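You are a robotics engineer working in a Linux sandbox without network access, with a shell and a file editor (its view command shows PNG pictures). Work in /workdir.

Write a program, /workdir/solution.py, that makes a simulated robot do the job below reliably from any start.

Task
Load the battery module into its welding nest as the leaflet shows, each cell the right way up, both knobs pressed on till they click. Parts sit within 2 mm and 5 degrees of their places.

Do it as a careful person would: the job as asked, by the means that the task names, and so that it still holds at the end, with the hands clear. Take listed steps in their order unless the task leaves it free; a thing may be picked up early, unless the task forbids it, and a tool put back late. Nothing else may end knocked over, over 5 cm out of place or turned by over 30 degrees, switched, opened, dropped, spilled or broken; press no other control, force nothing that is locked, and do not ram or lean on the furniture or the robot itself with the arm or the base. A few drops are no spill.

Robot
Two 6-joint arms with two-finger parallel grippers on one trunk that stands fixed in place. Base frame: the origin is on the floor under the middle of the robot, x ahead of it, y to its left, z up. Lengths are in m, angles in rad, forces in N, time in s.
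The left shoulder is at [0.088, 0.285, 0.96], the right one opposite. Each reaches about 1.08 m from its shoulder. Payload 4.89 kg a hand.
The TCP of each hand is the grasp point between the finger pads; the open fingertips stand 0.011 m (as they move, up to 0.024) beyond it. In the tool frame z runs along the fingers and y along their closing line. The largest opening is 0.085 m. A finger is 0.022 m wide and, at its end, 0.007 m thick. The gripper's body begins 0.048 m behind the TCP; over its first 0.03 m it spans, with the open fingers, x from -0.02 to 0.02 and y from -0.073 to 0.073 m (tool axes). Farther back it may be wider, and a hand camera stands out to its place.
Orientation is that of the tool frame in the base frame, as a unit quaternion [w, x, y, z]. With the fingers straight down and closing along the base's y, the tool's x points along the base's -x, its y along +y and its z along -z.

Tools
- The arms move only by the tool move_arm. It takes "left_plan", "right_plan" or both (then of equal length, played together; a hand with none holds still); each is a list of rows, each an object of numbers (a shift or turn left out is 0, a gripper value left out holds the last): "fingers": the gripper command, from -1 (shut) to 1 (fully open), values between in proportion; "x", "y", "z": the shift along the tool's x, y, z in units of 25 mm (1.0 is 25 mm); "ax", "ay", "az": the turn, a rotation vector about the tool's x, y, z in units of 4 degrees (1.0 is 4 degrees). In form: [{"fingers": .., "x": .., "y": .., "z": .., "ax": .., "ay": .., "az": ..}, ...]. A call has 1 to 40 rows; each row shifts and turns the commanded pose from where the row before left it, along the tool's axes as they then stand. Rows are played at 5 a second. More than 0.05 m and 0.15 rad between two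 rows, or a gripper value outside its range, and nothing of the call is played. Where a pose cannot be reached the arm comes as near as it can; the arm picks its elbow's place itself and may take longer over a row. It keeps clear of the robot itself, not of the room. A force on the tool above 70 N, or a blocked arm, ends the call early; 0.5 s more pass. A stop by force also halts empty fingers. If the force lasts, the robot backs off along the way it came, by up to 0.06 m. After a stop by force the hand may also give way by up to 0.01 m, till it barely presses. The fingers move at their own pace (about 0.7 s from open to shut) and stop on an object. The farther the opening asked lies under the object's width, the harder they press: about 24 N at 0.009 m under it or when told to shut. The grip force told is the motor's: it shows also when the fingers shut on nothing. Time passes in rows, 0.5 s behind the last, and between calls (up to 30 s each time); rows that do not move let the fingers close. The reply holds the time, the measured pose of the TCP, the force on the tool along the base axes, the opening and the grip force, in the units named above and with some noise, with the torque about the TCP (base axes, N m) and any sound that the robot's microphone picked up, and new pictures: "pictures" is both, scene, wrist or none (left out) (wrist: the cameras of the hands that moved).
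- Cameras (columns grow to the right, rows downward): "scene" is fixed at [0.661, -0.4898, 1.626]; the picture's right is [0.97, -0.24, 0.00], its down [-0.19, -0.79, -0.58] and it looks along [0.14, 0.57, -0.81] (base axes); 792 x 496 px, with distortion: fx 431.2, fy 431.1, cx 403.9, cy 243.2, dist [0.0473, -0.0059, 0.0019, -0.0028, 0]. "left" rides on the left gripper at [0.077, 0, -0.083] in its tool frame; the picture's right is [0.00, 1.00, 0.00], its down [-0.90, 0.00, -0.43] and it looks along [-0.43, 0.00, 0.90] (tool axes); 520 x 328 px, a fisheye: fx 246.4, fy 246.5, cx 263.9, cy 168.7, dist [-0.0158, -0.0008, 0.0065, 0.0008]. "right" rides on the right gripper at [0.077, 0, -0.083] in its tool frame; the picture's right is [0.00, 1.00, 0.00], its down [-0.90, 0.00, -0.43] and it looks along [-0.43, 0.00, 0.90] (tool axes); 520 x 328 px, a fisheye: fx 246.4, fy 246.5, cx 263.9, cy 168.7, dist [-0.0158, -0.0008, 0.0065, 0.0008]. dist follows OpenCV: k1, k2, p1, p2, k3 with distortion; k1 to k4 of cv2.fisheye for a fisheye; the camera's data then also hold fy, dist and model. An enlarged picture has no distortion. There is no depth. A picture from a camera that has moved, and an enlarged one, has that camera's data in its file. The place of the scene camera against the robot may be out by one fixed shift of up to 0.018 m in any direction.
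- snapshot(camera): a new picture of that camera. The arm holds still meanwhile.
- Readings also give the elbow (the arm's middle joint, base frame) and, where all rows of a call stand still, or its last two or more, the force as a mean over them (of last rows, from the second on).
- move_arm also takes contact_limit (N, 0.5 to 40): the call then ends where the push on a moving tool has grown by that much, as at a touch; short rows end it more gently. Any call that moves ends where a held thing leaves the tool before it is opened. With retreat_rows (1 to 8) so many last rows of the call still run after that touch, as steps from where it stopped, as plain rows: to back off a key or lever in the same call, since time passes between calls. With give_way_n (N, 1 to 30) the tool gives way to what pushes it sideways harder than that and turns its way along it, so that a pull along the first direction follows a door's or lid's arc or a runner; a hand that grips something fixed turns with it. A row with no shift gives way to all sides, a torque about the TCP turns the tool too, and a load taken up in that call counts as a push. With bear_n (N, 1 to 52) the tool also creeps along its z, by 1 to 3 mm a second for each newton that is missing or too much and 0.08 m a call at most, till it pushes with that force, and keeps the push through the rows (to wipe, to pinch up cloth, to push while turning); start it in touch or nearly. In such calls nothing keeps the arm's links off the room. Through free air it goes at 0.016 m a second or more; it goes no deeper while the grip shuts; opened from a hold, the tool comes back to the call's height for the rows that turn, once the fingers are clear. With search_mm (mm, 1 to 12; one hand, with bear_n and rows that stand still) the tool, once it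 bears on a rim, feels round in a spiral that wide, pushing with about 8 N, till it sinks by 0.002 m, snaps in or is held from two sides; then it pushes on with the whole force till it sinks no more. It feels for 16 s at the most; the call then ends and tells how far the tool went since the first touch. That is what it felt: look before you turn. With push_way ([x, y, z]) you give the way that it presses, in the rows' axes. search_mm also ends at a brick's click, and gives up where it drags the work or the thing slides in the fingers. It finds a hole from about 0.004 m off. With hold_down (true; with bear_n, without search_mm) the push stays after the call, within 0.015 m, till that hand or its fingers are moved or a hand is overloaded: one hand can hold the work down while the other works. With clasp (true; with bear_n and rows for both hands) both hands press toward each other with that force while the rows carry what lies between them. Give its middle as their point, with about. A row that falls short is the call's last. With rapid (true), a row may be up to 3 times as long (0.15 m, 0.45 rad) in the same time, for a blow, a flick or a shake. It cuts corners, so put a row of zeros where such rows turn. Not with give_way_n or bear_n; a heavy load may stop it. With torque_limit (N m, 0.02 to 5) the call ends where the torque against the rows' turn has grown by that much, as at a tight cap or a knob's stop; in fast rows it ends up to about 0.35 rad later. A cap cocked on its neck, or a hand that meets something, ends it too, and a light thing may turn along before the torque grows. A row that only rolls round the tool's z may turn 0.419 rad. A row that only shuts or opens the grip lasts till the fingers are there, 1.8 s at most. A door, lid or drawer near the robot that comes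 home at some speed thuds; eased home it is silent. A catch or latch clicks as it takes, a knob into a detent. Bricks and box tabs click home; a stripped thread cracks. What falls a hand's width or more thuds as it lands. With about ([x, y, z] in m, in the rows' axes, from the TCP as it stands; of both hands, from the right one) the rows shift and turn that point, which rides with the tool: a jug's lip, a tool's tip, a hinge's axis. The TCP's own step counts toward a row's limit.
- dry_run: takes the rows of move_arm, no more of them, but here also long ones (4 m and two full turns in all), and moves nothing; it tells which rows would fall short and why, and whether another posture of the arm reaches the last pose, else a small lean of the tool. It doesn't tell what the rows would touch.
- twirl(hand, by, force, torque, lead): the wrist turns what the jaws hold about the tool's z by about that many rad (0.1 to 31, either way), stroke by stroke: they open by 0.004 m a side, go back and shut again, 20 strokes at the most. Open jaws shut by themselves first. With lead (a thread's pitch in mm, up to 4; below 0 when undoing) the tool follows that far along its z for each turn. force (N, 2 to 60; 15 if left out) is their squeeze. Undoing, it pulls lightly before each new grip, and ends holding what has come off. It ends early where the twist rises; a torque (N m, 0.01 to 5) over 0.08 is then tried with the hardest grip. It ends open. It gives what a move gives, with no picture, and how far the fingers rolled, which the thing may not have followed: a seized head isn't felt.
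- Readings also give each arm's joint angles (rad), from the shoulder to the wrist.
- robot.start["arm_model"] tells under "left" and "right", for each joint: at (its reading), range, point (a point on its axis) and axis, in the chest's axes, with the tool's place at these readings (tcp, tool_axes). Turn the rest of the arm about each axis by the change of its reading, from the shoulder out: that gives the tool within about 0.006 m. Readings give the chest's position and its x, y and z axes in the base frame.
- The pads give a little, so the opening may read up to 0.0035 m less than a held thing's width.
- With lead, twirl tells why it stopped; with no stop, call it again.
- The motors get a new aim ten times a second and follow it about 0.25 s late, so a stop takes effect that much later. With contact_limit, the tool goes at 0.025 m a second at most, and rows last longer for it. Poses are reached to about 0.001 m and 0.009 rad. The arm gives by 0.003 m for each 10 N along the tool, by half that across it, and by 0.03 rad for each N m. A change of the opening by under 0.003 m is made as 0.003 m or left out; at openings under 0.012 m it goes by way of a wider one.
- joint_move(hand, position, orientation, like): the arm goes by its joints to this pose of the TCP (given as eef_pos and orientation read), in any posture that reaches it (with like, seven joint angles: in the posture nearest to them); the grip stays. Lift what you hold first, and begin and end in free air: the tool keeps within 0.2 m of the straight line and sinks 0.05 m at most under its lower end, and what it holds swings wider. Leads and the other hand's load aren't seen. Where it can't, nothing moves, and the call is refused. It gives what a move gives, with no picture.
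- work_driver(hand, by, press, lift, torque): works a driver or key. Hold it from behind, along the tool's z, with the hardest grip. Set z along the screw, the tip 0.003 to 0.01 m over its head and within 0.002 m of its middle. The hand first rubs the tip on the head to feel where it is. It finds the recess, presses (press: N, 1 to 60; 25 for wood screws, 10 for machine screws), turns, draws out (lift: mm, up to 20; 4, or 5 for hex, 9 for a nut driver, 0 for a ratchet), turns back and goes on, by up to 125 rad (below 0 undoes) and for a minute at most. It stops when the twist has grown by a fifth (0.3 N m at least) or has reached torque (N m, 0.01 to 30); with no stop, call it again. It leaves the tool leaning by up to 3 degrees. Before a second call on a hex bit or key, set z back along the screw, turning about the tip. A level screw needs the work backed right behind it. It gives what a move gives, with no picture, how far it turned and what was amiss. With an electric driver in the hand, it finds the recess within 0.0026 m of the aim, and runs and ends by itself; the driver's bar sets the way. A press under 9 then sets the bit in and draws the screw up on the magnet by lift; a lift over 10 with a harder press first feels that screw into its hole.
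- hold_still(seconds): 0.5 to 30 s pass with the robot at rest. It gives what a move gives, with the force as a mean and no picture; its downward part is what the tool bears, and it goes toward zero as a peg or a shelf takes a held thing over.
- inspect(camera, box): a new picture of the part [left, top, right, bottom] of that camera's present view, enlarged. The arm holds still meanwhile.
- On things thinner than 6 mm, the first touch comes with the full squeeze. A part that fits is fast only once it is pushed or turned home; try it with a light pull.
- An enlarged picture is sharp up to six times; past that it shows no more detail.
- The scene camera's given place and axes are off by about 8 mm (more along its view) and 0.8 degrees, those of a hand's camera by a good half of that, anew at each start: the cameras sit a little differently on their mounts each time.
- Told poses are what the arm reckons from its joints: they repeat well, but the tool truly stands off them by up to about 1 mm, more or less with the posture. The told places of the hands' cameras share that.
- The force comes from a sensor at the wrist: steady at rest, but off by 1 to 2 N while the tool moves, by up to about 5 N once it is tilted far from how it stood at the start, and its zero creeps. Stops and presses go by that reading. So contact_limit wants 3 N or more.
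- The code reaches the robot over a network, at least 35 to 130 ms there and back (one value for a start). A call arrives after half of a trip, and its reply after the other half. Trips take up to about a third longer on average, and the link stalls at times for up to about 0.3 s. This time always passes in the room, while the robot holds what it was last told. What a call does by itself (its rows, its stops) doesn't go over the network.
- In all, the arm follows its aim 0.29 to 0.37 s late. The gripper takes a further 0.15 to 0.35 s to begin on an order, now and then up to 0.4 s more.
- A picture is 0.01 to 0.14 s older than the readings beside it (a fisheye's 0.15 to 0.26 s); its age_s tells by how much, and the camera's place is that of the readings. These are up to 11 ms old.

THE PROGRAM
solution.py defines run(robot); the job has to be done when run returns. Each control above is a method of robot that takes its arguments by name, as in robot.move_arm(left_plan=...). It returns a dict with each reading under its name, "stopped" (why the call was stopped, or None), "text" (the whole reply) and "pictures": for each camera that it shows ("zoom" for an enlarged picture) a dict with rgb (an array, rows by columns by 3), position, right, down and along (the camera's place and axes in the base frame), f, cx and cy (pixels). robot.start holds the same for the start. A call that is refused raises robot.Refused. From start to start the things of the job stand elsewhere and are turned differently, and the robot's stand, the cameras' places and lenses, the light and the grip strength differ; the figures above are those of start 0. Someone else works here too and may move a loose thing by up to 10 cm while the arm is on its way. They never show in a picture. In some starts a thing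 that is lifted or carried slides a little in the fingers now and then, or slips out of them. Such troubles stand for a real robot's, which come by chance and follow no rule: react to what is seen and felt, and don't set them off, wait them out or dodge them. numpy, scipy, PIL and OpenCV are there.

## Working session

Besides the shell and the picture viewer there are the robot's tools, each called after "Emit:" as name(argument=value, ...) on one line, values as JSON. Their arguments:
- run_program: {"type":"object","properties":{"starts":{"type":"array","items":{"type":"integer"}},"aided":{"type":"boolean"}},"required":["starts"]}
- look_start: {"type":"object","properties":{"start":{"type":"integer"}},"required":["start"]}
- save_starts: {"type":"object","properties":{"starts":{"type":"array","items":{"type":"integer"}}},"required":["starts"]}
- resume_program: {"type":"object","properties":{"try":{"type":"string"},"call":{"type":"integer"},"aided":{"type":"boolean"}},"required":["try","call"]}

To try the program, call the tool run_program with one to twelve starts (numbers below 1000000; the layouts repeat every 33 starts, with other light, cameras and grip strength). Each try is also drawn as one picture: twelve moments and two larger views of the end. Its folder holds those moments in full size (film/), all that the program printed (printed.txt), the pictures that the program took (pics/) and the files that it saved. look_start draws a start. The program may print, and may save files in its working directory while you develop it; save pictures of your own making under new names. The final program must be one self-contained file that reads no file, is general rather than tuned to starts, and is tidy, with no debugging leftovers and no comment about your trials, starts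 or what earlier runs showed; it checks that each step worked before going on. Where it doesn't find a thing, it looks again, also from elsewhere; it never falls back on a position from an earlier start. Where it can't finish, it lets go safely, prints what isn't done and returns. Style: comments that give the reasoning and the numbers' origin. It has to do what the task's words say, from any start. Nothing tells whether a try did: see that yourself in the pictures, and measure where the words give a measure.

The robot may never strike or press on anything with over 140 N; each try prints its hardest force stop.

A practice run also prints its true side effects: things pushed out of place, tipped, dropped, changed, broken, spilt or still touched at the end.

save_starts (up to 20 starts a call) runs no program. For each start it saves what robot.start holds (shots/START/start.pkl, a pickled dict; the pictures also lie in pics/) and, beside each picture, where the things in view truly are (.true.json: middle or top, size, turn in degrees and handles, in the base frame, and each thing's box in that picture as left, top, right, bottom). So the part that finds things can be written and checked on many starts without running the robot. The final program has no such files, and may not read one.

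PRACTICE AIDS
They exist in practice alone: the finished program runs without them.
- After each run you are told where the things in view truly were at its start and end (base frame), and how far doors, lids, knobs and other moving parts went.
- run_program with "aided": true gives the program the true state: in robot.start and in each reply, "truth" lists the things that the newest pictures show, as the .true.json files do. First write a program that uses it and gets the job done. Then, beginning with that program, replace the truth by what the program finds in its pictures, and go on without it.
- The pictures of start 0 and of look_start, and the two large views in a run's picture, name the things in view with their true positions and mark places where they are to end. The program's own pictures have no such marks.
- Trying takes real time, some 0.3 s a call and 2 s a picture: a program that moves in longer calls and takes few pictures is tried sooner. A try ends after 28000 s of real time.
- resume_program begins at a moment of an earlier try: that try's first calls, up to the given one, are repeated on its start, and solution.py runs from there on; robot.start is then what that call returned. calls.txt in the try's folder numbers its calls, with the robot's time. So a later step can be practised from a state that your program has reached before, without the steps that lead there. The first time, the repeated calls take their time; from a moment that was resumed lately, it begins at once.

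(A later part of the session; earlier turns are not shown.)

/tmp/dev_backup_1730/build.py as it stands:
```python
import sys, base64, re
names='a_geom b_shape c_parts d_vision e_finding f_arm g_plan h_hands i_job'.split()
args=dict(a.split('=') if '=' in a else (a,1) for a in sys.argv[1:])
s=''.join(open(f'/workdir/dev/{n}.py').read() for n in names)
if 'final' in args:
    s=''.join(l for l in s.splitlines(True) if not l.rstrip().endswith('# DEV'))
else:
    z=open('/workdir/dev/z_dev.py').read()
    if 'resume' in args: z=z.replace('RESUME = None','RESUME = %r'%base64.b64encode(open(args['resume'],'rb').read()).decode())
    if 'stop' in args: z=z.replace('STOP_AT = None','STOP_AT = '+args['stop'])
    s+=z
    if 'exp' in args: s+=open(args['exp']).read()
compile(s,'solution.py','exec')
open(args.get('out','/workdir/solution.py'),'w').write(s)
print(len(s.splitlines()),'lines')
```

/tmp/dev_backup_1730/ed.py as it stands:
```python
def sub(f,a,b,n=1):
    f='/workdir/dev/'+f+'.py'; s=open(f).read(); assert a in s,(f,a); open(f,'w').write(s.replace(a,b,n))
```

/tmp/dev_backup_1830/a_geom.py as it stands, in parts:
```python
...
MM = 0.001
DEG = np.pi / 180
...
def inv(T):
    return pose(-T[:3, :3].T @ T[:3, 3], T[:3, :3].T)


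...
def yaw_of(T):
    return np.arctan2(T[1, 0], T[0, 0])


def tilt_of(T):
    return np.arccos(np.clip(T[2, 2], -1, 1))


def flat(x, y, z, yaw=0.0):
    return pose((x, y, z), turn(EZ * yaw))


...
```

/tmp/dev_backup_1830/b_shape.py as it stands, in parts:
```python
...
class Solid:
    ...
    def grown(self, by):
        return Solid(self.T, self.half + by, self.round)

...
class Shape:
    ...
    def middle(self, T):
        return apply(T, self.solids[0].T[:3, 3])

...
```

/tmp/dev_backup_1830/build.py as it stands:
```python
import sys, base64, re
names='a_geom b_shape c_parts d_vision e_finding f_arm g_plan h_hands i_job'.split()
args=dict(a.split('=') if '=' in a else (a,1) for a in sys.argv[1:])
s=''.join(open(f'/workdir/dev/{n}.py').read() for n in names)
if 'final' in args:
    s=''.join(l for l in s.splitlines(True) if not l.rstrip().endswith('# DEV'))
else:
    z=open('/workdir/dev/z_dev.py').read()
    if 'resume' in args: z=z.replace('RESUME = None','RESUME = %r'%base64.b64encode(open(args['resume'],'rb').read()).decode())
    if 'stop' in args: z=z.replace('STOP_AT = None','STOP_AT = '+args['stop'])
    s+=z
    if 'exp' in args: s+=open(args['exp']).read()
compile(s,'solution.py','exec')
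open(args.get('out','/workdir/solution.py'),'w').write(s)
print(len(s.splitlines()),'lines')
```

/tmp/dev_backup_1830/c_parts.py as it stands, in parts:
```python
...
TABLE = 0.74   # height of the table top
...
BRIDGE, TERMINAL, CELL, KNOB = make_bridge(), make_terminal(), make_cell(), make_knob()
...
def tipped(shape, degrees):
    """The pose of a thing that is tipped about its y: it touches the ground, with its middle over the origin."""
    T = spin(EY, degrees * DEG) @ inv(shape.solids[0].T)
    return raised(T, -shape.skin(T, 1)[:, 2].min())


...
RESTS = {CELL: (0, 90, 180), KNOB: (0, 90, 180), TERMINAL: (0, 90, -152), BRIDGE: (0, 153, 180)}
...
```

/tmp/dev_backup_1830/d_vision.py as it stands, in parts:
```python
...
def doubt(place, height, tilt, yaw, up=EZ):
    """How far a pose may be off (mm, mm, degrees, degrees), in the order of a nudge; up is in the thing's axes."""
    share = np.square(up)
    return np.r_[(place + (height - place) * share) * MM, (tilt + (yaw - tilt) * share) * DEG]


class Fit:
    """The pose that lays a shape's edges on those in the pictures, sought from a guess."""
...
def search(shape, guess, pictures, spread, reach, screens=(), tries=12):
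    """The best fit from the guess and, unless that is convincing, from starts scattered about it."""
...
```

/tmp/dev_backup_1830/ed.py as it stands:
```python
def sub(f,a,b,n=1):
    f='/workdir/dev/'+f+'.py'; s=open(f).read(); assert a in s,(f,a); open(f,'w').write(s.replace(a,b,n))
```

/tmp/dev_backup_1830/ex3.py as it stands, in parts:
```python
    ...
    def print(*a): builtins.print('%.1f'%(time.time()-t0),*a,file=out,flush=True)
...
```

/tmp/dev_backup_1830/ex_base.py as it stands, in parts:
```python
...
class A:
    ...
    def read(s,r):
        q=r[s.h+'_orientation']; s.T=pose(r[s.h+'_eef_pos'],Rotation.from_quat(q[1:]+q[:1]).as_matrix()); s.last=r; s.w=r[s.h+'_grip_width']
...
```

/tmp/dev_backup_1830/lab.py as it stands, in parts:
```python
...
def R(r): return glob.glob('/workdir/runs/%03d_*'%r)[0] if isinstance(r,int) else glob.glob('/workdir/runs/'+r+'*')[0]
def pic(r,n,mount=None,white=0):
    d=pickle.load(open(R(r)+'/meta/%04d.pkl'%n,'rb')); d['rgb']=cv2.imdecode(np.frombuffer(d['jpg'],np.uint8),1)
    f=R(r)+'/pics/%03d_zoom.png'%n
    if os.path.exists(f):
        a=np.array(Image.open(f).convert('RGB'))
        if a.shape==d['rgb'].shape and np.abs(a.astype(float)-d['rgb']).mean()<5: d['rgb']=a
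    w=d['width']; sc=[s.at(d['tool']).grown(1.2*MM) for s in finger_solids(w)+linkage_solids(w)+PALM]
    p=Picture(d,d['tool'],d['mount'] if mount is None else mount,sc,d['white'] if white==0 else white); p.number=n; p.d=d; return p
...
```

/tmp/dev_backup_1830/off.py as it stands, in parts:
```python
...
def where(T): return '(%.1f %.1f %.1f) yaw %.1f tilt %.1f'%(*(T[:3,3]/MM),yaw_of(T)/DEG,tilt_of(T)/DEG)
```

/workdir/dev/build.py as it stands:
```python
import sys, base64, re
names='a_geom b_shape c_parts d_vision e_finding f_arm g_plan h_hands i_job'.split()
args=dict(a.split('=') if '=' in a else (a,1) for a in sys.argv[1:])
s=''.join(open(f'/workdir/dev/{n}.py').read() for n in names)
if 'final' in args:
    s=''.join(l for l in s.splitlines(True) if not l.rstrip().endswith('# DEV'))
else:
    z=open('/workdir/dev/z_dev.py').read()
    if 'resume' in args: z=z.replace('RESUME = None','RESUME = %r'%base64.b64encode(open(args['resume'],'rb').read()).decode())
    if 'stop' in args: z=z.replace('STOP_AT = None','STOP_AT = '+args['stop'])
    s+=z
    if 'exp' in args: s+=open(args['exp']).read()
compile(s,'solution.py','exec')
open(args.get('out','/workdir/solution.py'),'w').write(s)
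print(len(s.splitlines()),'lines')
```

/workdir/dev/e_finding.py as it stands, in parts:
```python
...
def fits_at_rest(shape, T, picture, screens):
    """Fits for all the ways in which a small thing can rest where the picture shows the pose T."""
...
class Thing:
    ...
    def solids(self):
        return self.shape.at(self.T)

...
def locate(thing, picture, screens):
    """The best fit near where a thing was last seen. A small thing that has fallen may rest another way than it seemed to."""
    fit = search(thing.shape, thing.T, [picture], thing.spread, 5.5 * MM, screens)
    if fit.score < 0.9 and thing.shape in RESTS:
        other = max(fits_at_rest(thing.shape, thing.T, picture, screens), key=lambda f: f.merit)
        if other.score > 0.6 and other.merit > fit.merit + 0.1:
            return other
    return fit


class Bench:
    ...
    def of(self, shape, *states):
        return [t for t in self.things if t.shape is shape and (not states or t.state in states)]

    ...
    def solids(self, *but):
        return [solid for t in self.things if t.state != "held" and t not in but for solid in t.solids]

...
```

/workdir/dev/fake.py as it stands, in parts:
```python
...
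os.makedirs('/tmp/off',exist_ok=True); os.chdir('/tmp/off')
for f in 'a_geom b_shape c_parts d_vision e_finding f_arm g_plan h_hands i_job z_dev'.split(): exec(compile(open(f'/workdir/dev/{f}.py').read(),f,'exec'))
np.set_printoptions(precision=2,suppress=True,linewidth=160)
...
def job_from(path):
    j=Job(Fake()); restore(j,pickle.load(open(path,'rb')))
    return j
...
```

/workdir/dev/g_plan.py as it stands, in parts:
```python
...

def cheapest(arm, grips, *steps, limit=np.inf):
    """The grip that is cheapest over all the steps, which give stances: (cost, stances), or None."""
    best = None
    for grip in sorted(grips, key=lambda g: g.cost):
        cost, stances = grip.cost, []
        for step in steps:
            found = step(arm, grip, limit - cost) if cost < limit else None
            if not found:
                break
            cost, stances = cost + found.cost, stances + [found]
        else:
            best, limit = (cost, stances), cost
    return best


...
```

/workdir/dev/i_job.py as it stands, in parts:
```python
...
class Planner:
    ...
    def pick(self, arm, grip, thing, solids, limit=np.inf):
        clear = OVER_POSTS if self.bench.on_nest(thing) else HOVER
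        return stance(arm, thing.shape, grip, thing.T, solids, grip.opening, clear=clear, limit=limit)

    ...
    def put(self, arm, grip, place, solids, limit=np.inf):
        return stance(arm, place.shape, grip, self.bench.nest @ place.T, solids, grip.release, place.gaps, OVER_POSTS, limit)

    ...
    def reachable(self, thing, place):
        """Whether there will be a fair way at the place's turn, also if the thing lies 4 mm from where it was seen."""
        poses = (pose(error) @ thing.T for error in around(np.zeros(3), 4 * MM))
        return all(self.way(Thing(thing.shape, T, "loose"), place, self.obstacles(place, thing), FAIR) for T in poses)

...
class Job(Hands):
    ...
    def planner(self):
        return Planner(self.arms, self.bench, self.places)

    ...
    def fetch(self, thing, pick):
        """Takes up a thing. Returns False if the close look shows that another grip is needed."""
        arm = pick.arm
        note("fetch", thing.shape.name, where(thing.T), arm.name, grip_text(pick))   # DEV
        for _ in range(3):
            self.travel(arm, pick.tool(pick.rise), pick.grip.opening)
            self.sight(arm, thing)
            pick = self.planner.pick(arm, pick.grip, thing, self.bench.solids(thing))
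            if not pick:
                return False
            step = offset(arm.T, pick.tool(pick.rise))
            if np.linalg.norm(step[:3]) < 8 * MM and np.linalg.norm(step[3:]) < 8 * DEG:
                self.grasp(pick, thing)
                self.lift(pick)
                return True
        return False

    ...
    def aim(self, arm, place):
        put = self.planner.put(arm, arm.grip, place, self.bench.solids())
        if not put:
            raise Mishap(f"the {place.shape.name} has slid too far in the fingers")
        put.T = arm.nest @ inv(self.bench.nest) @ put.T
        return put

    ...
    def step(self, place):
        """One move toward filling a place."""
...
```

View /workdir/runs/027_start79/film.png

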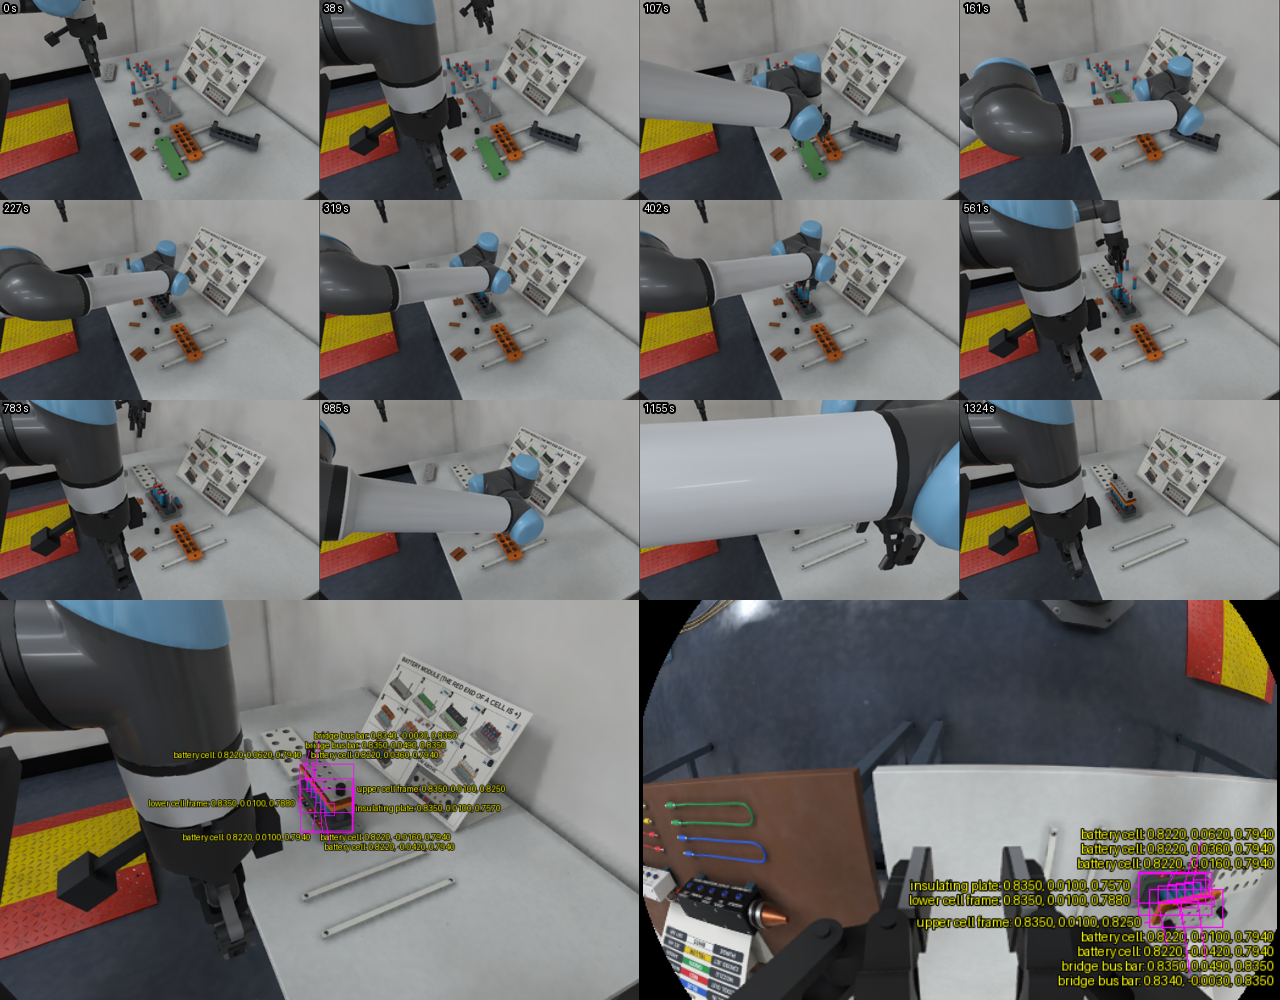

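```bash
cd /workdir; python3 dev/sumlog.py 027 | grep "==\|\*\*" | cut -c1-200 | tail -22; ctx(){ awk -v a=$2 -v b=$3 '{c=substr($2,2)+0; if(c>=a&&c<=b)print}' runs/$1/log.txt | cut -c6-230; }; echo; ctx 027_start76 63 71; ctx 027_start76 88 88 | grep -i "term"; echo; ctx 027_start79 317 377 | grep -v "found \|  [lr] [0-9]*r .* w 8[45]"
```

```text
c293 t679 cell 5 front: S98 **MISHAP the battery cell slipped out of the fingers c299**
c317 t722 cell 5 front: S90 **MISHAP the fingers missed the battery cell c323**
c348 t825 cell 5 front: side **MISHAP no way was found to bring the battery cell to its place c350**
c451 t1070 middle bridge: S100 b3.3/4. b3.1/8.2 b3.3/5. b3.3/6.8 b7.6/1.5 b7.6/1.7 b5.5/6.8 b5.4/13.8 b3.7/5.4 b3.6/9.4 b6.3/8.6 b6.2/-1.40 **MISHAP the bridge bus bar doesn't go in c493** SETDOWN L10
== /workdir/runs/027_start80
c52 t114 insulating plate: S100 L100 L100 L100 **MISHAP the insulating plate has slid too far in the fingers c74** SETDOWN L100 S100
c380 t827 left bridge: S100 **MISHAP the bridge bus bar slipped out of the fingers c385**
== /workdir/runs/027_start81
c93 t235 lower cell frame: S93 **MISHAP the lower cell frame slipped out of the fingers c101**
c199 t494 cell 4 back: S95 **MISHAP the battery cell slipped out of the fingers c213**
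c388 t962 upper cell frame: S90 **MISHAP the upper cell frame slipped out of the fingers c397**
== /workdir/runs/027_start82
== /workdir/runs/027_start83
== /workdir/runs/027_start84
c53 t124 insulating plate: S100 **MISHAP the insulating plate slipped out of the fingers c61**
c299 t703 cell 5 front: S98 **MISHAP the battery cell slipped out of the fingers c305**
== /workdir/runs/027_start87
c379 t809 left knob: S89 **MISHAP the fingers missed the knob c385**
== /workdir/runs/027_start88
== /workdir/runs/027_start89
c41 t89 insulating plate: S100 SETDOWN **MISHAP the bridge bus bar slipped out of the fingers c47**
c89 t223 lower cell frame: S89 L69 **MISHAP the lower cell frame has slid too far in the fingers c98** SETDOWN L69 S91

c63 t154 fit sight bridge bus bar score 1.00 merit 1.00 n 99 moved [0.4 0.3 -0.7 | 0.10 0.02 -0.29] err [0.1 0.3 0.5 | 0.27 0.28 0.30] (735.5 70.1 739.3) yaw 134.5 tilt 0.1 pics [63]
c63 t154 === checkpoint insulating plate
c64 t159    r 9r  (719.9 -105.3 896.9) err [-1.0 0.3 0.3 | 0.01 -0.31 -0.11] F [0.5, -0.1, -0.4] M [0.01, 0.05, 0.01] w 85.2 0.1  
c65 t159 fit side terminal bus bar score 1.00 merit 1.00 n 77 moved [-0.2 1.2 -0.4 | 0.00 0.03 0.04] err [0.5 0.1 0.6 | 0.30 0.30 0.58] (765.1 -113.9 739.6) yaw -11.8 tilt 0.0 pics [65]
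c65 t159 certainty 0.2040213
c65 t159 === checkpoint insulating plate
c65 t159 fetch terminal bus bar (765.1 -113.9 739.6) yaw -11.8 tilt 0.0 right G(-4 0 28) pitch 40 heading -12 open 36 gap 0.0 cost 3.06+2.41
c66 t168    r 24r  (759.9 -112.9 855.4) err [-1.1 0.1 -0.1 | -0.28 -0.10 0.15] F [0.3, -0.6, 0.0] M [0.06, 0.04, 0.05] w 36.5 0.0  
c67 t168 fit sight terminal bus bar score 0.99 merit 0.99 n 70 moved [-0.1 -0.3 -0.0 | 0.01 0.02 -0.11] err [0.1 0.1 0.6 | 0.29 0.29 0.41] (764.9 -114.1 739.6) yaw -11.9 tilt 0.1 pics [67]
c68 t173    r 22r {'contact_limit': 4} (760.7 -113.3 768.6) err [0.7 0.1 -0.8 | 0.18 -0.08 -0.39] F [0.6, -1.5, 0.3] M [0.17, 0.11, 0.13] w 36.5 0.2  
c69 t175    r 1r  (760.6 -113.3 768.6) err [-0.1 0.0 -0.1 | 0.00 0.00 0.00] F [0.6, -1.3, 0.4] M [0.16, 0.11, 0.11] w 0.0 24.2  
c70 t176    r 1r  (760.6 -113.3 768.6) err [0.0 0.0 0.0 | 0.00 0.00 0.00] F [0.6, -1.6, 0.3] M [0.17, 0.1, 0.14] w 36.0 0.1  
c71 t178    r 7r  (761.0 -113.1 856.5) err [0.5 -0.2 -0.2 | -0.11 0.02 0.11] F [0.3, -1.1, -0.2] M [0.13, 0.04, 0.09] w 36.0 0.0  
c71 t178 MISHAP the fingers missed the terminal bus bar
c88 t202 found terminal bus bar (756.6 -29.5 740.0) yaw -9.1 tilt 0.0 score 0.81 merit 0.81 sure 0.11

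c317 t722 === checkpoint cell 5 of the front row
c317 t722 fetch battery cell (948.8 96.3 751.8) yaw -108.7 tilt 89.1 left G(-19 0 25) pitch 35 heading -119 open 33 gap 0.0 cost 1.20+2.64
c318 t743    l 16r  (915.1 82.5 857.9) err [-0.2 -0.7 -1.0 | 0.00 0.08 0.45] F [-0.1, 0.9, -0.7] M [-0.13, -0.06, 0.05] w 33.3 0.0  
c319 t743 fit sight battery cell score 0.90 merit 0.90 n 118 moved [0.2 0.2 -0.4 | 1.33 1.13 -0.00] err [1.3 0.4 0.2 | 0.64 2.18 3.00] (949.0 96.6 751.6) yaw 70.3 tilt 90.2 pics [319]
c320 t749    l 22r {'contact_limit': 4} (935.5 74.2 770.7) err [1.4 0.1 -0.3 | 0.07 -0.02 -0.45] F [0.7, 1.6, 0.9] M [-0.15, 0.07, 0.0] w 33.3 0.0  
c321 t751    l 1r  (935.4 74.0 769.7) err [-0.4 0.3 0.9 | -0.18 0.15 0.36] F [0.1, 0.9, -0.9] M [-0.16, -0.01, 0.04] w 0.0 22.0  
c322 t752    l 1r  (935.9 74.1 770.7) err [0.3 -0.7 -0.9 | 0.09 0.06 0.02] F [1.0, 1.1, 1.7] M [-0.26, 0.0, 0.0] w 32.6 0.1  
c323 t754    l 7r  (913.8 82.8 856.6) err [0.1 0.4 0.3 | -0.03 -0.46 0.09] F [0.8, 1.7, -1.2] M [-0.27, 0.03, -0.04] w 32.6 0.1  
c323 t754 MISHAP the fingers missed the battery cell
c324 t758    l 16r  (519.8 449.1 1080.6) err [0.2 -0.9 -0.6 | 0.11 0.00 -0.46] F [0.2, 0.3, 0.0] M [-0.05, 0.02, 0.0] w 32.6 0.0  
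c341 t782 === checkpoint cell 5 of the front row
c341 t782 fetch battery cell (915.6 19.2 749.4) yaw -100.0 tilt 87.5 right G(-16 -0 64) pitch 48 heading 62 open 28 gap 0.0 cost 2.45+3.70
c343 t808    r 18r  (933.2 -49.1 856.2) err [-0.5 0.8 -0.2 | -0.02 0.02 0.21] F [-0.6, 0.0, 0.4] M [-0.06, -0.05, -0.08] w 28.6 0.1  
c344 t808 fit sight battery cell score 0.99 merit 0.90 n 96 moved [1.8 -1.0 -0.7 | -0.74 0.47 0.00] err [1.4 0.4 0.5 | 0.61 2.08 3.00] (914.8 20.0 747.6) yaw -100.2 tilt 88.0 pics [344]
c344 t808 === checkpoint cell 5 of the front row
c346 t816 fit side battery cell score 0.85 merit 0.85 n 124 moved [-3.5 1.5 0.6 | 0.41 1.42 0.00] err [1.0 0.2 1.0 | 0.20 0.82 3.00] (916.1 19.4 751.1) yaw -103.1 tilt 89.4 pics [346]
c346 t816 certainty inf
c346 t816 fetch battery cell (916.1 19.4 751.1) yaw -103.1 tilt 89.4 right G(-16 -0 34) pitch 50 heading 62 open 28 gap 0.0 cost 2.45+3.45
c347 t825    r 25r  (937.4 -19.2 853.4) err [-1.0 -0.2 0.3 | 0.03 -0.07 0.14] F [-0.5, 0.4, 0.0] M [-0.04, -0.07, -0.06] w 28.6 0.0  
c348 t825 fit sight battery cell score 0.78 merit 0.78 n 118 moved [2.3 -1.4 0.1 | -0.22 0.09 -0.00] err [1.9 0.5 0.4 | 0.65 2.24 3.00] (914.7 19.5 748.8) yaw -103.9 tilt 89.5 pics [348]
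c348 t825 === checkpoint cell 5 of the front row
c350 t834 fit side battery cell score 0.90 merit 0.90 n 124 moved [-2.1 0.7 0.1 | 0.17 0.06 0.00] err [0.9 0.2 1.0 | 0.20 0.82 3.00] (915.5 19.2 750.8) yaw -104.6 tilt 89.6 pics [350]
c350 t834 certainty inf
c367 t867 === checkpoint cell 5 of the front row
c367 t867 fetch battery cell (915.6 18.5 750.0) yaw -100.0 tilt 87.0 right G(-16 -0 49) pitch 48 heading 62 open 33 gap 0.0 cost 1.45+3.75
c369 t890    r 17r  (934.9 -32.9 856.8) err [1.3 0.0 1.0 | 0.07 -0.00 -0.07] F [-1.1, -0.1, 0.9] M [-0.12, -0.14, -0.14] w 32.6 0.0  
c370 t890 fit sight battery cell score 0.80 merit 0.80 n 118 moved [2.2 -0.8 -1.0 | -1.27 0.78 -0.00] err [1.9 0.5 0.6 | 0.60 2.10 3.00] (915.0 19.5 747.7) yaw -100.2 tilt 87.8 pics [370]
c370 t890 === checkpoint cell 5 of the front row
c372 t900 fit side battery cell score 0.90 merit 0.90 n 124 moved [-3.4 0.9 0.2 | 0.60 1.63 0.00] err [0.9 0.2 1.0 | 0.20 0.80 3.00] (915.8 19.3 751.1) yaw -103.5 tilt 89.4 pics [372]
c372 t900 certainty inf
c372 t900 fetch battery cell (915.8 19.3 751.1) yaw -103.5 tilt 89.4 right G(-16 -0 34) pitch 50 heading 62 open 28 gap 0.0 cost 2.45+3.55
c373 t908    r 25r  (936.8 -18.9 853.8) err [-0.4 -0.6 0.5 | 0.08 -0.20 -0.08] F [-0.9, 0.2, 0.0] M [-0.03, -0.1, -0.11] w 28.6 0.1  
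c374 t908 fit sight battery cell score 0.85 merit 0.85 n 118 moved [1.1 -0.7 1.5 | -0.02 1.42 -0.00] err [1.6 0.4 0.2 | 0.58 1.93 3.00] (914.8 17.9 750.0) yaw 83.5 tilt 90.9 pics [374]
c374 t908 === checkpoint cell 5 of the front row
c376 t917 fit side battery cell score 0.92 merit 0.92 n 124 moved [-1.0 0.4 -1.1 | 0.02 -1.54 0.00] err [0.9 0.2 1.0 | 0.20 0.80 3.00] (915.4 18.9 751.0) yaw -102.9 tilt 89.3 pics [376]
c376 t917 certainty inf
c376 t917 fetch battery cell (915.4 18.9 751.0) yaw -102.9 tilt 89.3 right G(-16 -0 34) pitch 50 heading 62 open 28 gap 0.0 cost 2.45+3.65
c377 t925    r 25r  (937.9 -18.7 854.1) err [0.5 0.7 0.7 | -0.16 -0.15 -0.14] F [-1.1, -0.1, -0.5] M [0.04, -0.11, -0.14] w 28.6 0.1  
```

```bash
cd /workdir; ctx(){ awk -v a=$2 -v b=$3 '{c=substr($2,2)+0; if(c>=a&&c<=b)print}' runs/$1/log.txt | cut -c6-230; }; ctx 027_start80 52 75 | grep -v "^c[0-9]* t[0-9]*    [lr] "; echo;  ctx 027_start89 89 100 | grep -v found; echo; for r in 022_start66 022_start68; do grep -B12 "slid too far" runs/$r/log.txt | grep -v "^ *[0-9]* c[0-9]* t[0-9]*    " | cut -c6-230; done; ctx 027_start87 381 385;  ctx 027_start87 386 405 | grep knob
```

```text
c52 t114 fit sight terminal bus bar score 1.00 merit 1.00 n 75 moved [-0.4 0.1 -0.1 | 0.00 0.01 -0.28] err [0.3 0.1 0.5 | 0.29 0.30 0.46] (715.6 -150.0 739.9) yaw 44.4 tilt 0.0 pics [52]
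c52 t114 === checkpoint insulating plate
c54 t120 fit stack stack score 0.93 merit 0.90 n 240 moved [-0.1 0.2 0.0 | 0.00 0.00 -0.02] err [0.2 0.1 0.5 | 0.05 0.05 0.11] (835.2 -89.8 755.1) yaw -90.3 tilt 0.0 pics [54]
c54 t120 fetch insulating plate (732.5 -377.0 747.9) yaw -91.1 tilt 1.3 right G(8 0 22) pitch 9 heading -91 open 68 gap 0.0 cost 0.84+0.28
c56 t122 fit sight insulating plate score 1.00 merit 1.00 n 160 moved [-0.3 0.6 1.7 | -0.46 -1.14 -0.31] err [0.2 0.1 0.5 | 1.38 0.42 0.09] (733.1 -376.7 749.6) yaw -91.4 tilt 0.2 pics [56]
c59 t132 put insulating plate right G(7 0 22) pitch 10 heading -90 open 68 gap 2.0 cost 0.00+1.30
c61 t135 fit load insulating plate score 1.00 merit 0.75 n 90 moved [-0.0 -0.1 0.1 | -0.02 -0.16 0.21] err [0.2 0.1 0.6 | 0.59 0.62 0.14] (835.8 -90.1 877.2) yaw -90.5 tilt 0.4 pics [61]
c63 t139    lower 104.4 [ 0.4   0.4   0.1  -0.06  0.05  0.02]
c64 t140    lower 103.5 [ 0.1   0.8   2.1  -0.09  0.09 -0.02]
c65 t142    lower 103.2 [-1.    0.6   2.6  -0.02 -0.03 -0.02]
c66 t143    lower 100.5 [-0.2   1.4   2.5  -0.12  0.06 -0.05]
c67 t145    lower 100.4 [-0.3   1.5   1.8  -0.12  0.07 -0.06]
c68 t146    lower 99.2 [-0.9   0.5   0.2   0.01  0.    0.07]
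c69 t148    lower 99.2 [-0.8   0.2   0.2   0.05  0.    0.07]
c71 t149 fit load insulating plate score 1.00 merit 0.76 n 92 moved [0.1 -0.0 0.1 | -0.02 -2.19 -0.01] err [0.2 0.1 0.5 | 0.59 0.58 0.14] (835.0 -90.0 854.5) yaw -90.2 tilt 2.2 pics [71]
c74 t152 fit load insulating plate score 1.00 merit 0.76 n 93 moved [0.0 -0.0 -0.1 | -0.01 0.01 -0.00] err [0.2 0.1 0.5 | 0.59 0.59 0.14] (835.0 -89.7 871.5) yaw -90.5 tilt 0.3 pics [74]
c74 t152 MISHAP the insulating plate has slid too far in the fingers
c74 t152 set down (696.0 -509.9 740.0) yaw 134.7 tilt 0.0 right G(7 0 22) pitch 8 heading 134 open 68 gap 0.0 cost 0.00+0.52

c89 t223 fit seated insulating plate score 0.89 merit 0.86 n 152 moved [0.6 -0.1 -0.4 | -0.03 -0.11 -0.06] err [0.3 0.1 0.6 | 1.18 0.52 0.10] (835.1 -90.2 754.7) yaw -90.1 tilt 0.1 pics [89]
c89 t223 === checkpoint lower cell frame
c90 t226    r 5r  (835.0 -114.4 903.6) err [-0.3 0.0 -0.3 | 0.23 -0.11 0.01] F [1.0, -1.3, 0.3] M [0.15, 0.15, 0.04] w 85.2 0.0  
c91 t226 fit stack stack score 0.92 merit 0.91 n 451 moved [-0.3 0.1 -0.2 | 0.01 -0.00 -0.02] err [0.2 0.1 0.4 | 0.05 0.05 0.08] (835.2 -89.6 754.9) yaw -90.0 tilt 0.0 pics [91]
c91 t226 fetch lower cell frame (1034.0 -388.4 744.7) yaw -166.2 tilt 3.7 right G(25 0 25) pitch -16 heading -166 open 68 gap 0.0 cost 0.97+1.36
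c92 t229    r 11r  (1012.6 -394.6 861.5) err [-0.9 0.4 -0.3 | -0.04 0.05 -0.06] F [0.7, 0.2, 0.7] M [-0.04, 0.13, 0.0] w 68.4 0.0  
c93 t229 fit sight lower cell frame score 0.89 merit 0.88 n 346 moved [1.0 -0.1 1.2 | 0.59 -0.10 -0.04] err [0.3 0.1 0.3 | 0.35 0.20 0.09] (1033.1 -388.5 746.0) yaw -166.3 tilt 3.8 pics [93]
c94 t235    r 23r {'contact_limit': 4} (1010.9 -394.5 772.2) err [0.1 -0.5 0.5 | 0.02 0.15 -0.22] F [0.9, 0.0, 0.3] M [-0.01, 0.14, 0.02] w 68.4 0.0  
c95 t237    r 1r  (1010.9 -394.5 772.3) err [-0.0 0.0 -0.1 | 0.02 -0.00 0.11] F [1.3, -0.4, 0.4] M [0.09, 0.12, 0.04] w 55.9 43.5  
c96 t239    r 9r  (1010.6 -394.3 860.5) err [0.3 -0.1 0.3 | -0.27 -0.12 -0.06] F [1.2, -0.4, -1.6] M [0.04, 0.21, 0.01] w 55.9 43.1  
c96 t239 put lower cell frame right G(25 0 25) pitch -20 heading -90 open 68 gap 0.0 cost 0.00+1.69
c97 t243    r 16r  (835.9 -112.8 901.6) err [-1.0 -0.8 1.4 | 0.25 0.22 0.16] F [1.1, -1.3, -0.5] M [0.07, 0.15, 0.06] w 55.9 43.3  
c98 t243 fit load lower cell frame score 0.69 merit 0.54 n 226 moved [-0.3 0.1 -0.0 | 0.22 0.04 -0.16] err [0.3 0.1 0.2 | 0.33 0.12 0.13] (836.2 -87.9 876.7) yaw -90.4 tilt 0.5 pics [98]
c98 t243 MISHAP the lower cell frame has slid too far in the fingers
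c98 t243 set down (634.0 -89.9 740.0) yaw -90.0 tilt 0.0 right G(25 0 25) pitch -20 heading -90 open 68 gap 0.0 cost 0.00+0.22
c99 t248    r 12r  (634.0 -115.7 852.7) err [0.8 0.4 -0.2 | -0.10 0.28 -0.06] F [1.4, -1.6, -0.3] M [0.1, 0.2, 0.07] w 55.9 43.9  
c100 t248 fit load lower cell frame score 0.69 merit 0.53 n 223 moved [0.2 0.0 0.1 | 0.15 -0.11 0.08] err [0.3 0.1 0.2 | 0.34 0.14 0.12] (633.9 -91.0 827.9) yaw -89.9 tilt 0.4 pics [100]

c128 t248 fit load lower cell frame score 0.81 merit 0.59 n 178 moved [0.4 0.1 -0.6 | 0.24 -2.72 -0.11] err [0.2 0.1 0.2 | 0.28 0.11 0.11] (835.3 60.4 853.6) yaw -90.1 tilt 2.9 pics [128]
c131 t251 fit load lower cell frame score 0.85 merit 0.61 n 176 moved [0.0 -0.0 -0.0 | 0.12 -0.02 0.03] err [0.2 0.1 0.2 | 0.27 0.11 0.10] (835.9 59.4 871.9) yaw -90.0 tilt 0.3 pics [131]
c131 t251 MISHAP the lower cell frame has slid too far in the fingers
c75 t141 === checkpoint lower cell frame
c77 t147 fit stack stack score 0.92 merit 0.91 n 451 moved [-0.4 -0.1 0.0 | -0.01 0.00 -0.08] err [0.2 0.1 0.4 | 0.05 0.05 0.07] (835.0 -39.7 754.6) yaw -90.5 tilt 0.0 pics [77]
c77 t147 fetch lower cell frame (1027.0 -320.0 746.4) yaw -144.6 tilt 3.9 right G(25 0 25) pitch -16 heading -145 open 68 gap 0.0 cost 0.97+1.82
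c79 t150 fit sight lower cell frame score 0.92 merit 0.90 n 347 moved [-1.2 -0.6 -0.9 | -0.03 0.02 -0.21] err [0.2 0.1 0.3 | 0.32 0.20 0.08] (1027.5 -318.8 745.5) yaw -144.8 tilt 3.9 pics [79]
c82 t160 put lower cell frame right G(25 0 25) pitch -20 heading -90 open 68 gap 0.0 cost 0.00+1.73
c84 t164 fit load lower cell frame score 0.83 merit 0.65 n 227 moved [-0.6 -0.2 0.3 | -0.17 0.23 0.27] err [0.2 0.1 0.2 | 0.26 0.12 0.10] (834.2 -40.0 878.4) yaw -90.2 tilt 0.1 pics [84]
c84 t164 MISHAP the lower cell frame has slid too far in the fingers
c381 t812 fit sight knob score 0.89 merit 0.89 n 56 moved [-0.6 -0.8 -0.0 | 0.00 -0.00 0.00] err [0.2 0.3 0.6 | 0.30 0.29 4.00] (717.8 -191.6 740.0) yaw -0.0 tilt 0.0 pics [381]
c382 t817    r 22r {'contact_limit': 4} (717.9 -194.8 775.8) err [0.0 -0.1 -0.3 | 0.01 -0.25 -0.00] F [-0.8, 0.5, 0.8] M [-0.1, -0.13, 0.02] w 34.3 0.1  
c383 t819    r 1r  (717.9 -194.8 775.8) err [0.0 0.0 0.0 | 0.00 0.00 0.00] F [-0.9, 0.2, 0.8] M [-0.04, -0.15, 0.01] w 0.0 20.1  
c384 t820    r 1r  (717.9 -194.8 775.8) err [0.0 0.0 0.0 | 0.00 0.00 0.00] F [-0.7, 0.2, 0.8] M [-0.05, -0.12, 0.02] w 34.1 0.0  
c385 t822    r 7r  (718.4 -194.9 863.0) err [0.2 -0.6 0.5 | 0.09 0.16 0.07] F [-1.0, 0.3, 0.4] M [-0.04, -0.15, -0.01] w 34.1 0.0  
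c385 t822 MISHAP the fingers missed the knob
c402 t844 found knob (619.9 -176.7 740.0) yaw -0.0 tilt 0.0 score 0.91 merit 0.91 sure 0.39
c402 t844 found knob (659.7 -114.9 740.0) yaw 0.0 tilt 0.0 score 0.67 merit 0.67 sure 0.39
c402 t844 === checkpoint left knob
c402 t844 fetch knob (621.8 -177.8 740.0) yaw 0.0 tilt 0.0 right G(3 0 36) pitch -10 heading -150 open 34 gap 0.0 cost 0.16+0.28
c405 t851 fit sight knob score 0.88 merit 0.88 n 56 moved [-0.7 -0.2 0.0 | 0.00 0.00 0.00] err [0.3 0.2 0.6 | 0.29 0.29 4.00] (621.1 -177.9 740.0) yaw 0.0 tilt 0.0 pics [405]
```

```bash
cd /workdir; export OPENBLAS_NUM_THREADS=1; pkill -f mc3.py; grep -n "def grown" -A4 dev/a_geom.py dev/b_shape.py; grep -n "def yaw_of" -A8 dev/a_geom.py; python3 - <<'EOF'
exec(open('dev/ed.py').read())
sub('g_plan','''def cheapest(arm''','''def eased(step, solids):
    """A stance planned anew after a close look: rather than be given up, it may lose 1 mm of its margins."""
    return step(solids) or step([solid.grown(-MM) for solid in solids])


def cheapest(arm''')
sub('i_job','''            pick = self.planner.pick(arm, pick.grip, thing, self.bench.solids(thing))
''','''            pick = eased(functools.partial(self.planner.pick, arm, pick.grip, thing), self.bench.solids(thing))
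''')
sub('i_job','''        put = self.planner.put(arm, arm.grip, place, self.bench.solids())
''','''        put = eased(functools.partial(self.planner.put, arm, arm.grip, place), self.bench.solids())
''')
sub('e_finding','''    fit = search(thing.shape, thing.T, [picture], thing.spread, 5.5 * MM, screens)
    if fit.score < 0.9 and thing.shape in RESTS:
        other = max(fits_at_rest(thing.shape, thing.T, picture, screens), key=lambda f: f.merit)
        if other.score > 0.6 and other.merit > fit.merit + 0.1:
            return other
    return fit
''','''    shape = thing.shape
    fit = search(shape, thing.T, [picture], thing.spread, 5.5 * MM, screens)
    if fit.score < 0.9 and shape in RESTS:
        other = max(fits_at_rest(shape, thing.T, picture, screens), key=lambda f: f.merit)
        fit = other if other.score > 0.6 and other.merit > fit.merit + 0.1 else fit
    for tilt, turned in itertools.product(RESTS.get(shape, ())[1:], shape.turns):
        rest = tipped(shape, tilt)
        ground = fit.T @ turned @ inv(rest)
        if tilt_of(ground) < 9 * DEG and abs(ground[2, 3] - TABLE) < 4 * MM:   # the table tells its height better than the picture
            guess = flat(*shape.middle(fit.T)[:2], TABLE, yaw_of(ground)) @ rest
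            flush = Fit(shape, guess, [picture], doubt(4, 0.5, 0.3, 4, rest[2, :3]), 4 * MM, screens)
            return flush if flush.score > fit.score - 0.12 else fit
    return fit
''')
EOF
cat > /tmp/q.py <<'EOF'
exec(open('/workdir/dev/lab.py').read())
note=lambda *a:None
for r,st,n in [('027_start79',317,319),('027_start79',341,344),('027_start79',344,346),('027_start79',344,348),('027_start79',367,370),('027_start79',370,374),('026',414,417),('026',417,419)]:
    j=job_from(R(r)+'/meta/%04d.state'%st); shape=CELL if '79' in r else TERMINAL
    th=j.bench.of(shape,'loose')[0]; f=locate(th,pic(r,n),j.bench.solids(th)); print(n,where(th.T),'->',where(f.T),'%.2f'%f.score)
EOF
python3 /tmp/q.py
```

```text
dev/b_shape.py:27:    def grown(self, by):
dev/b_shape.py-28-        return Solid(self.T, self.half + by, self.round)
dev/b_shape.py-29-
dev/b_shape.py-30-    def local(self, points):
dev/b_shape.py-31-        return (points - self.T[:3, 3]) @ self.T[:3, :3]
70:def yaw_of(T):
71-    return np.arctan2(T[1, 0], T[0, 0])
72-
73-
74-def tilt_of(T):
75-    return np.arccos(np.clip(T[2, 2], -1, 1))
76-
77-
78-def flat(x, y, z, yaw=0.0):
319 (948.8 96.3 751.8) yaw -108.7 tilt 89.1 -> (949.5 96.9 750.5) yaw -109.8 tilt 90.0 0.86
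344 (915.6 19.2 749.4) yaw -100.0 tilt 87.5 -> (915.1 19.2 750.4) yaw 81.0 tilt 90.0 0.91
346 (914.8 20.0 747.6) yaw -100.2 tilt 88.0 -> (916.2 20.0 750.5) yaw -99.2 tilt 90.0 0.86
348 (914.8 20.0 747.6) yaw -100.2 tilt 88.0 -> (914.0 20.1 745.6) yaw -100.2 tilt 88.0 0.82
370 (915.6 18.5 750.0) yaw -100.0 tilt 87.0 -> (915.2 17.9 750.4) yaw 81.0 tilt 90.0 0.73
374 (915.0 19.5 747.7) yaw -100.2 tilt 87.8 -> (914.8 17.9 750.5) yaw 81.2 tilt 90.0 0.73
417 (733.3 -2.5 740.0) yaw -102.0 tilt 0.0 -> (735.6 -0.1 746.5) yaw -102.4 tilt 152.0 0.99
419 (735.4 -1.1 747.1) yaw -102.1 tilt 153.6 -> (734.9 -1.4 746.7) yaw -102.2 tilt 152.0 1.00
```

```bash
cd /workdir; python3 - <<'EOF'
exec(open('dev/ed.py').read())
sub('e_finding','''abs(ground[2, 3] - TABLE) < 4 * MM:   # the table''','''ground[2, 3] < TABLE + 4 * MM:   # the table''')
EOF
python3 dev/build.py
```

```text
2356 lines
```

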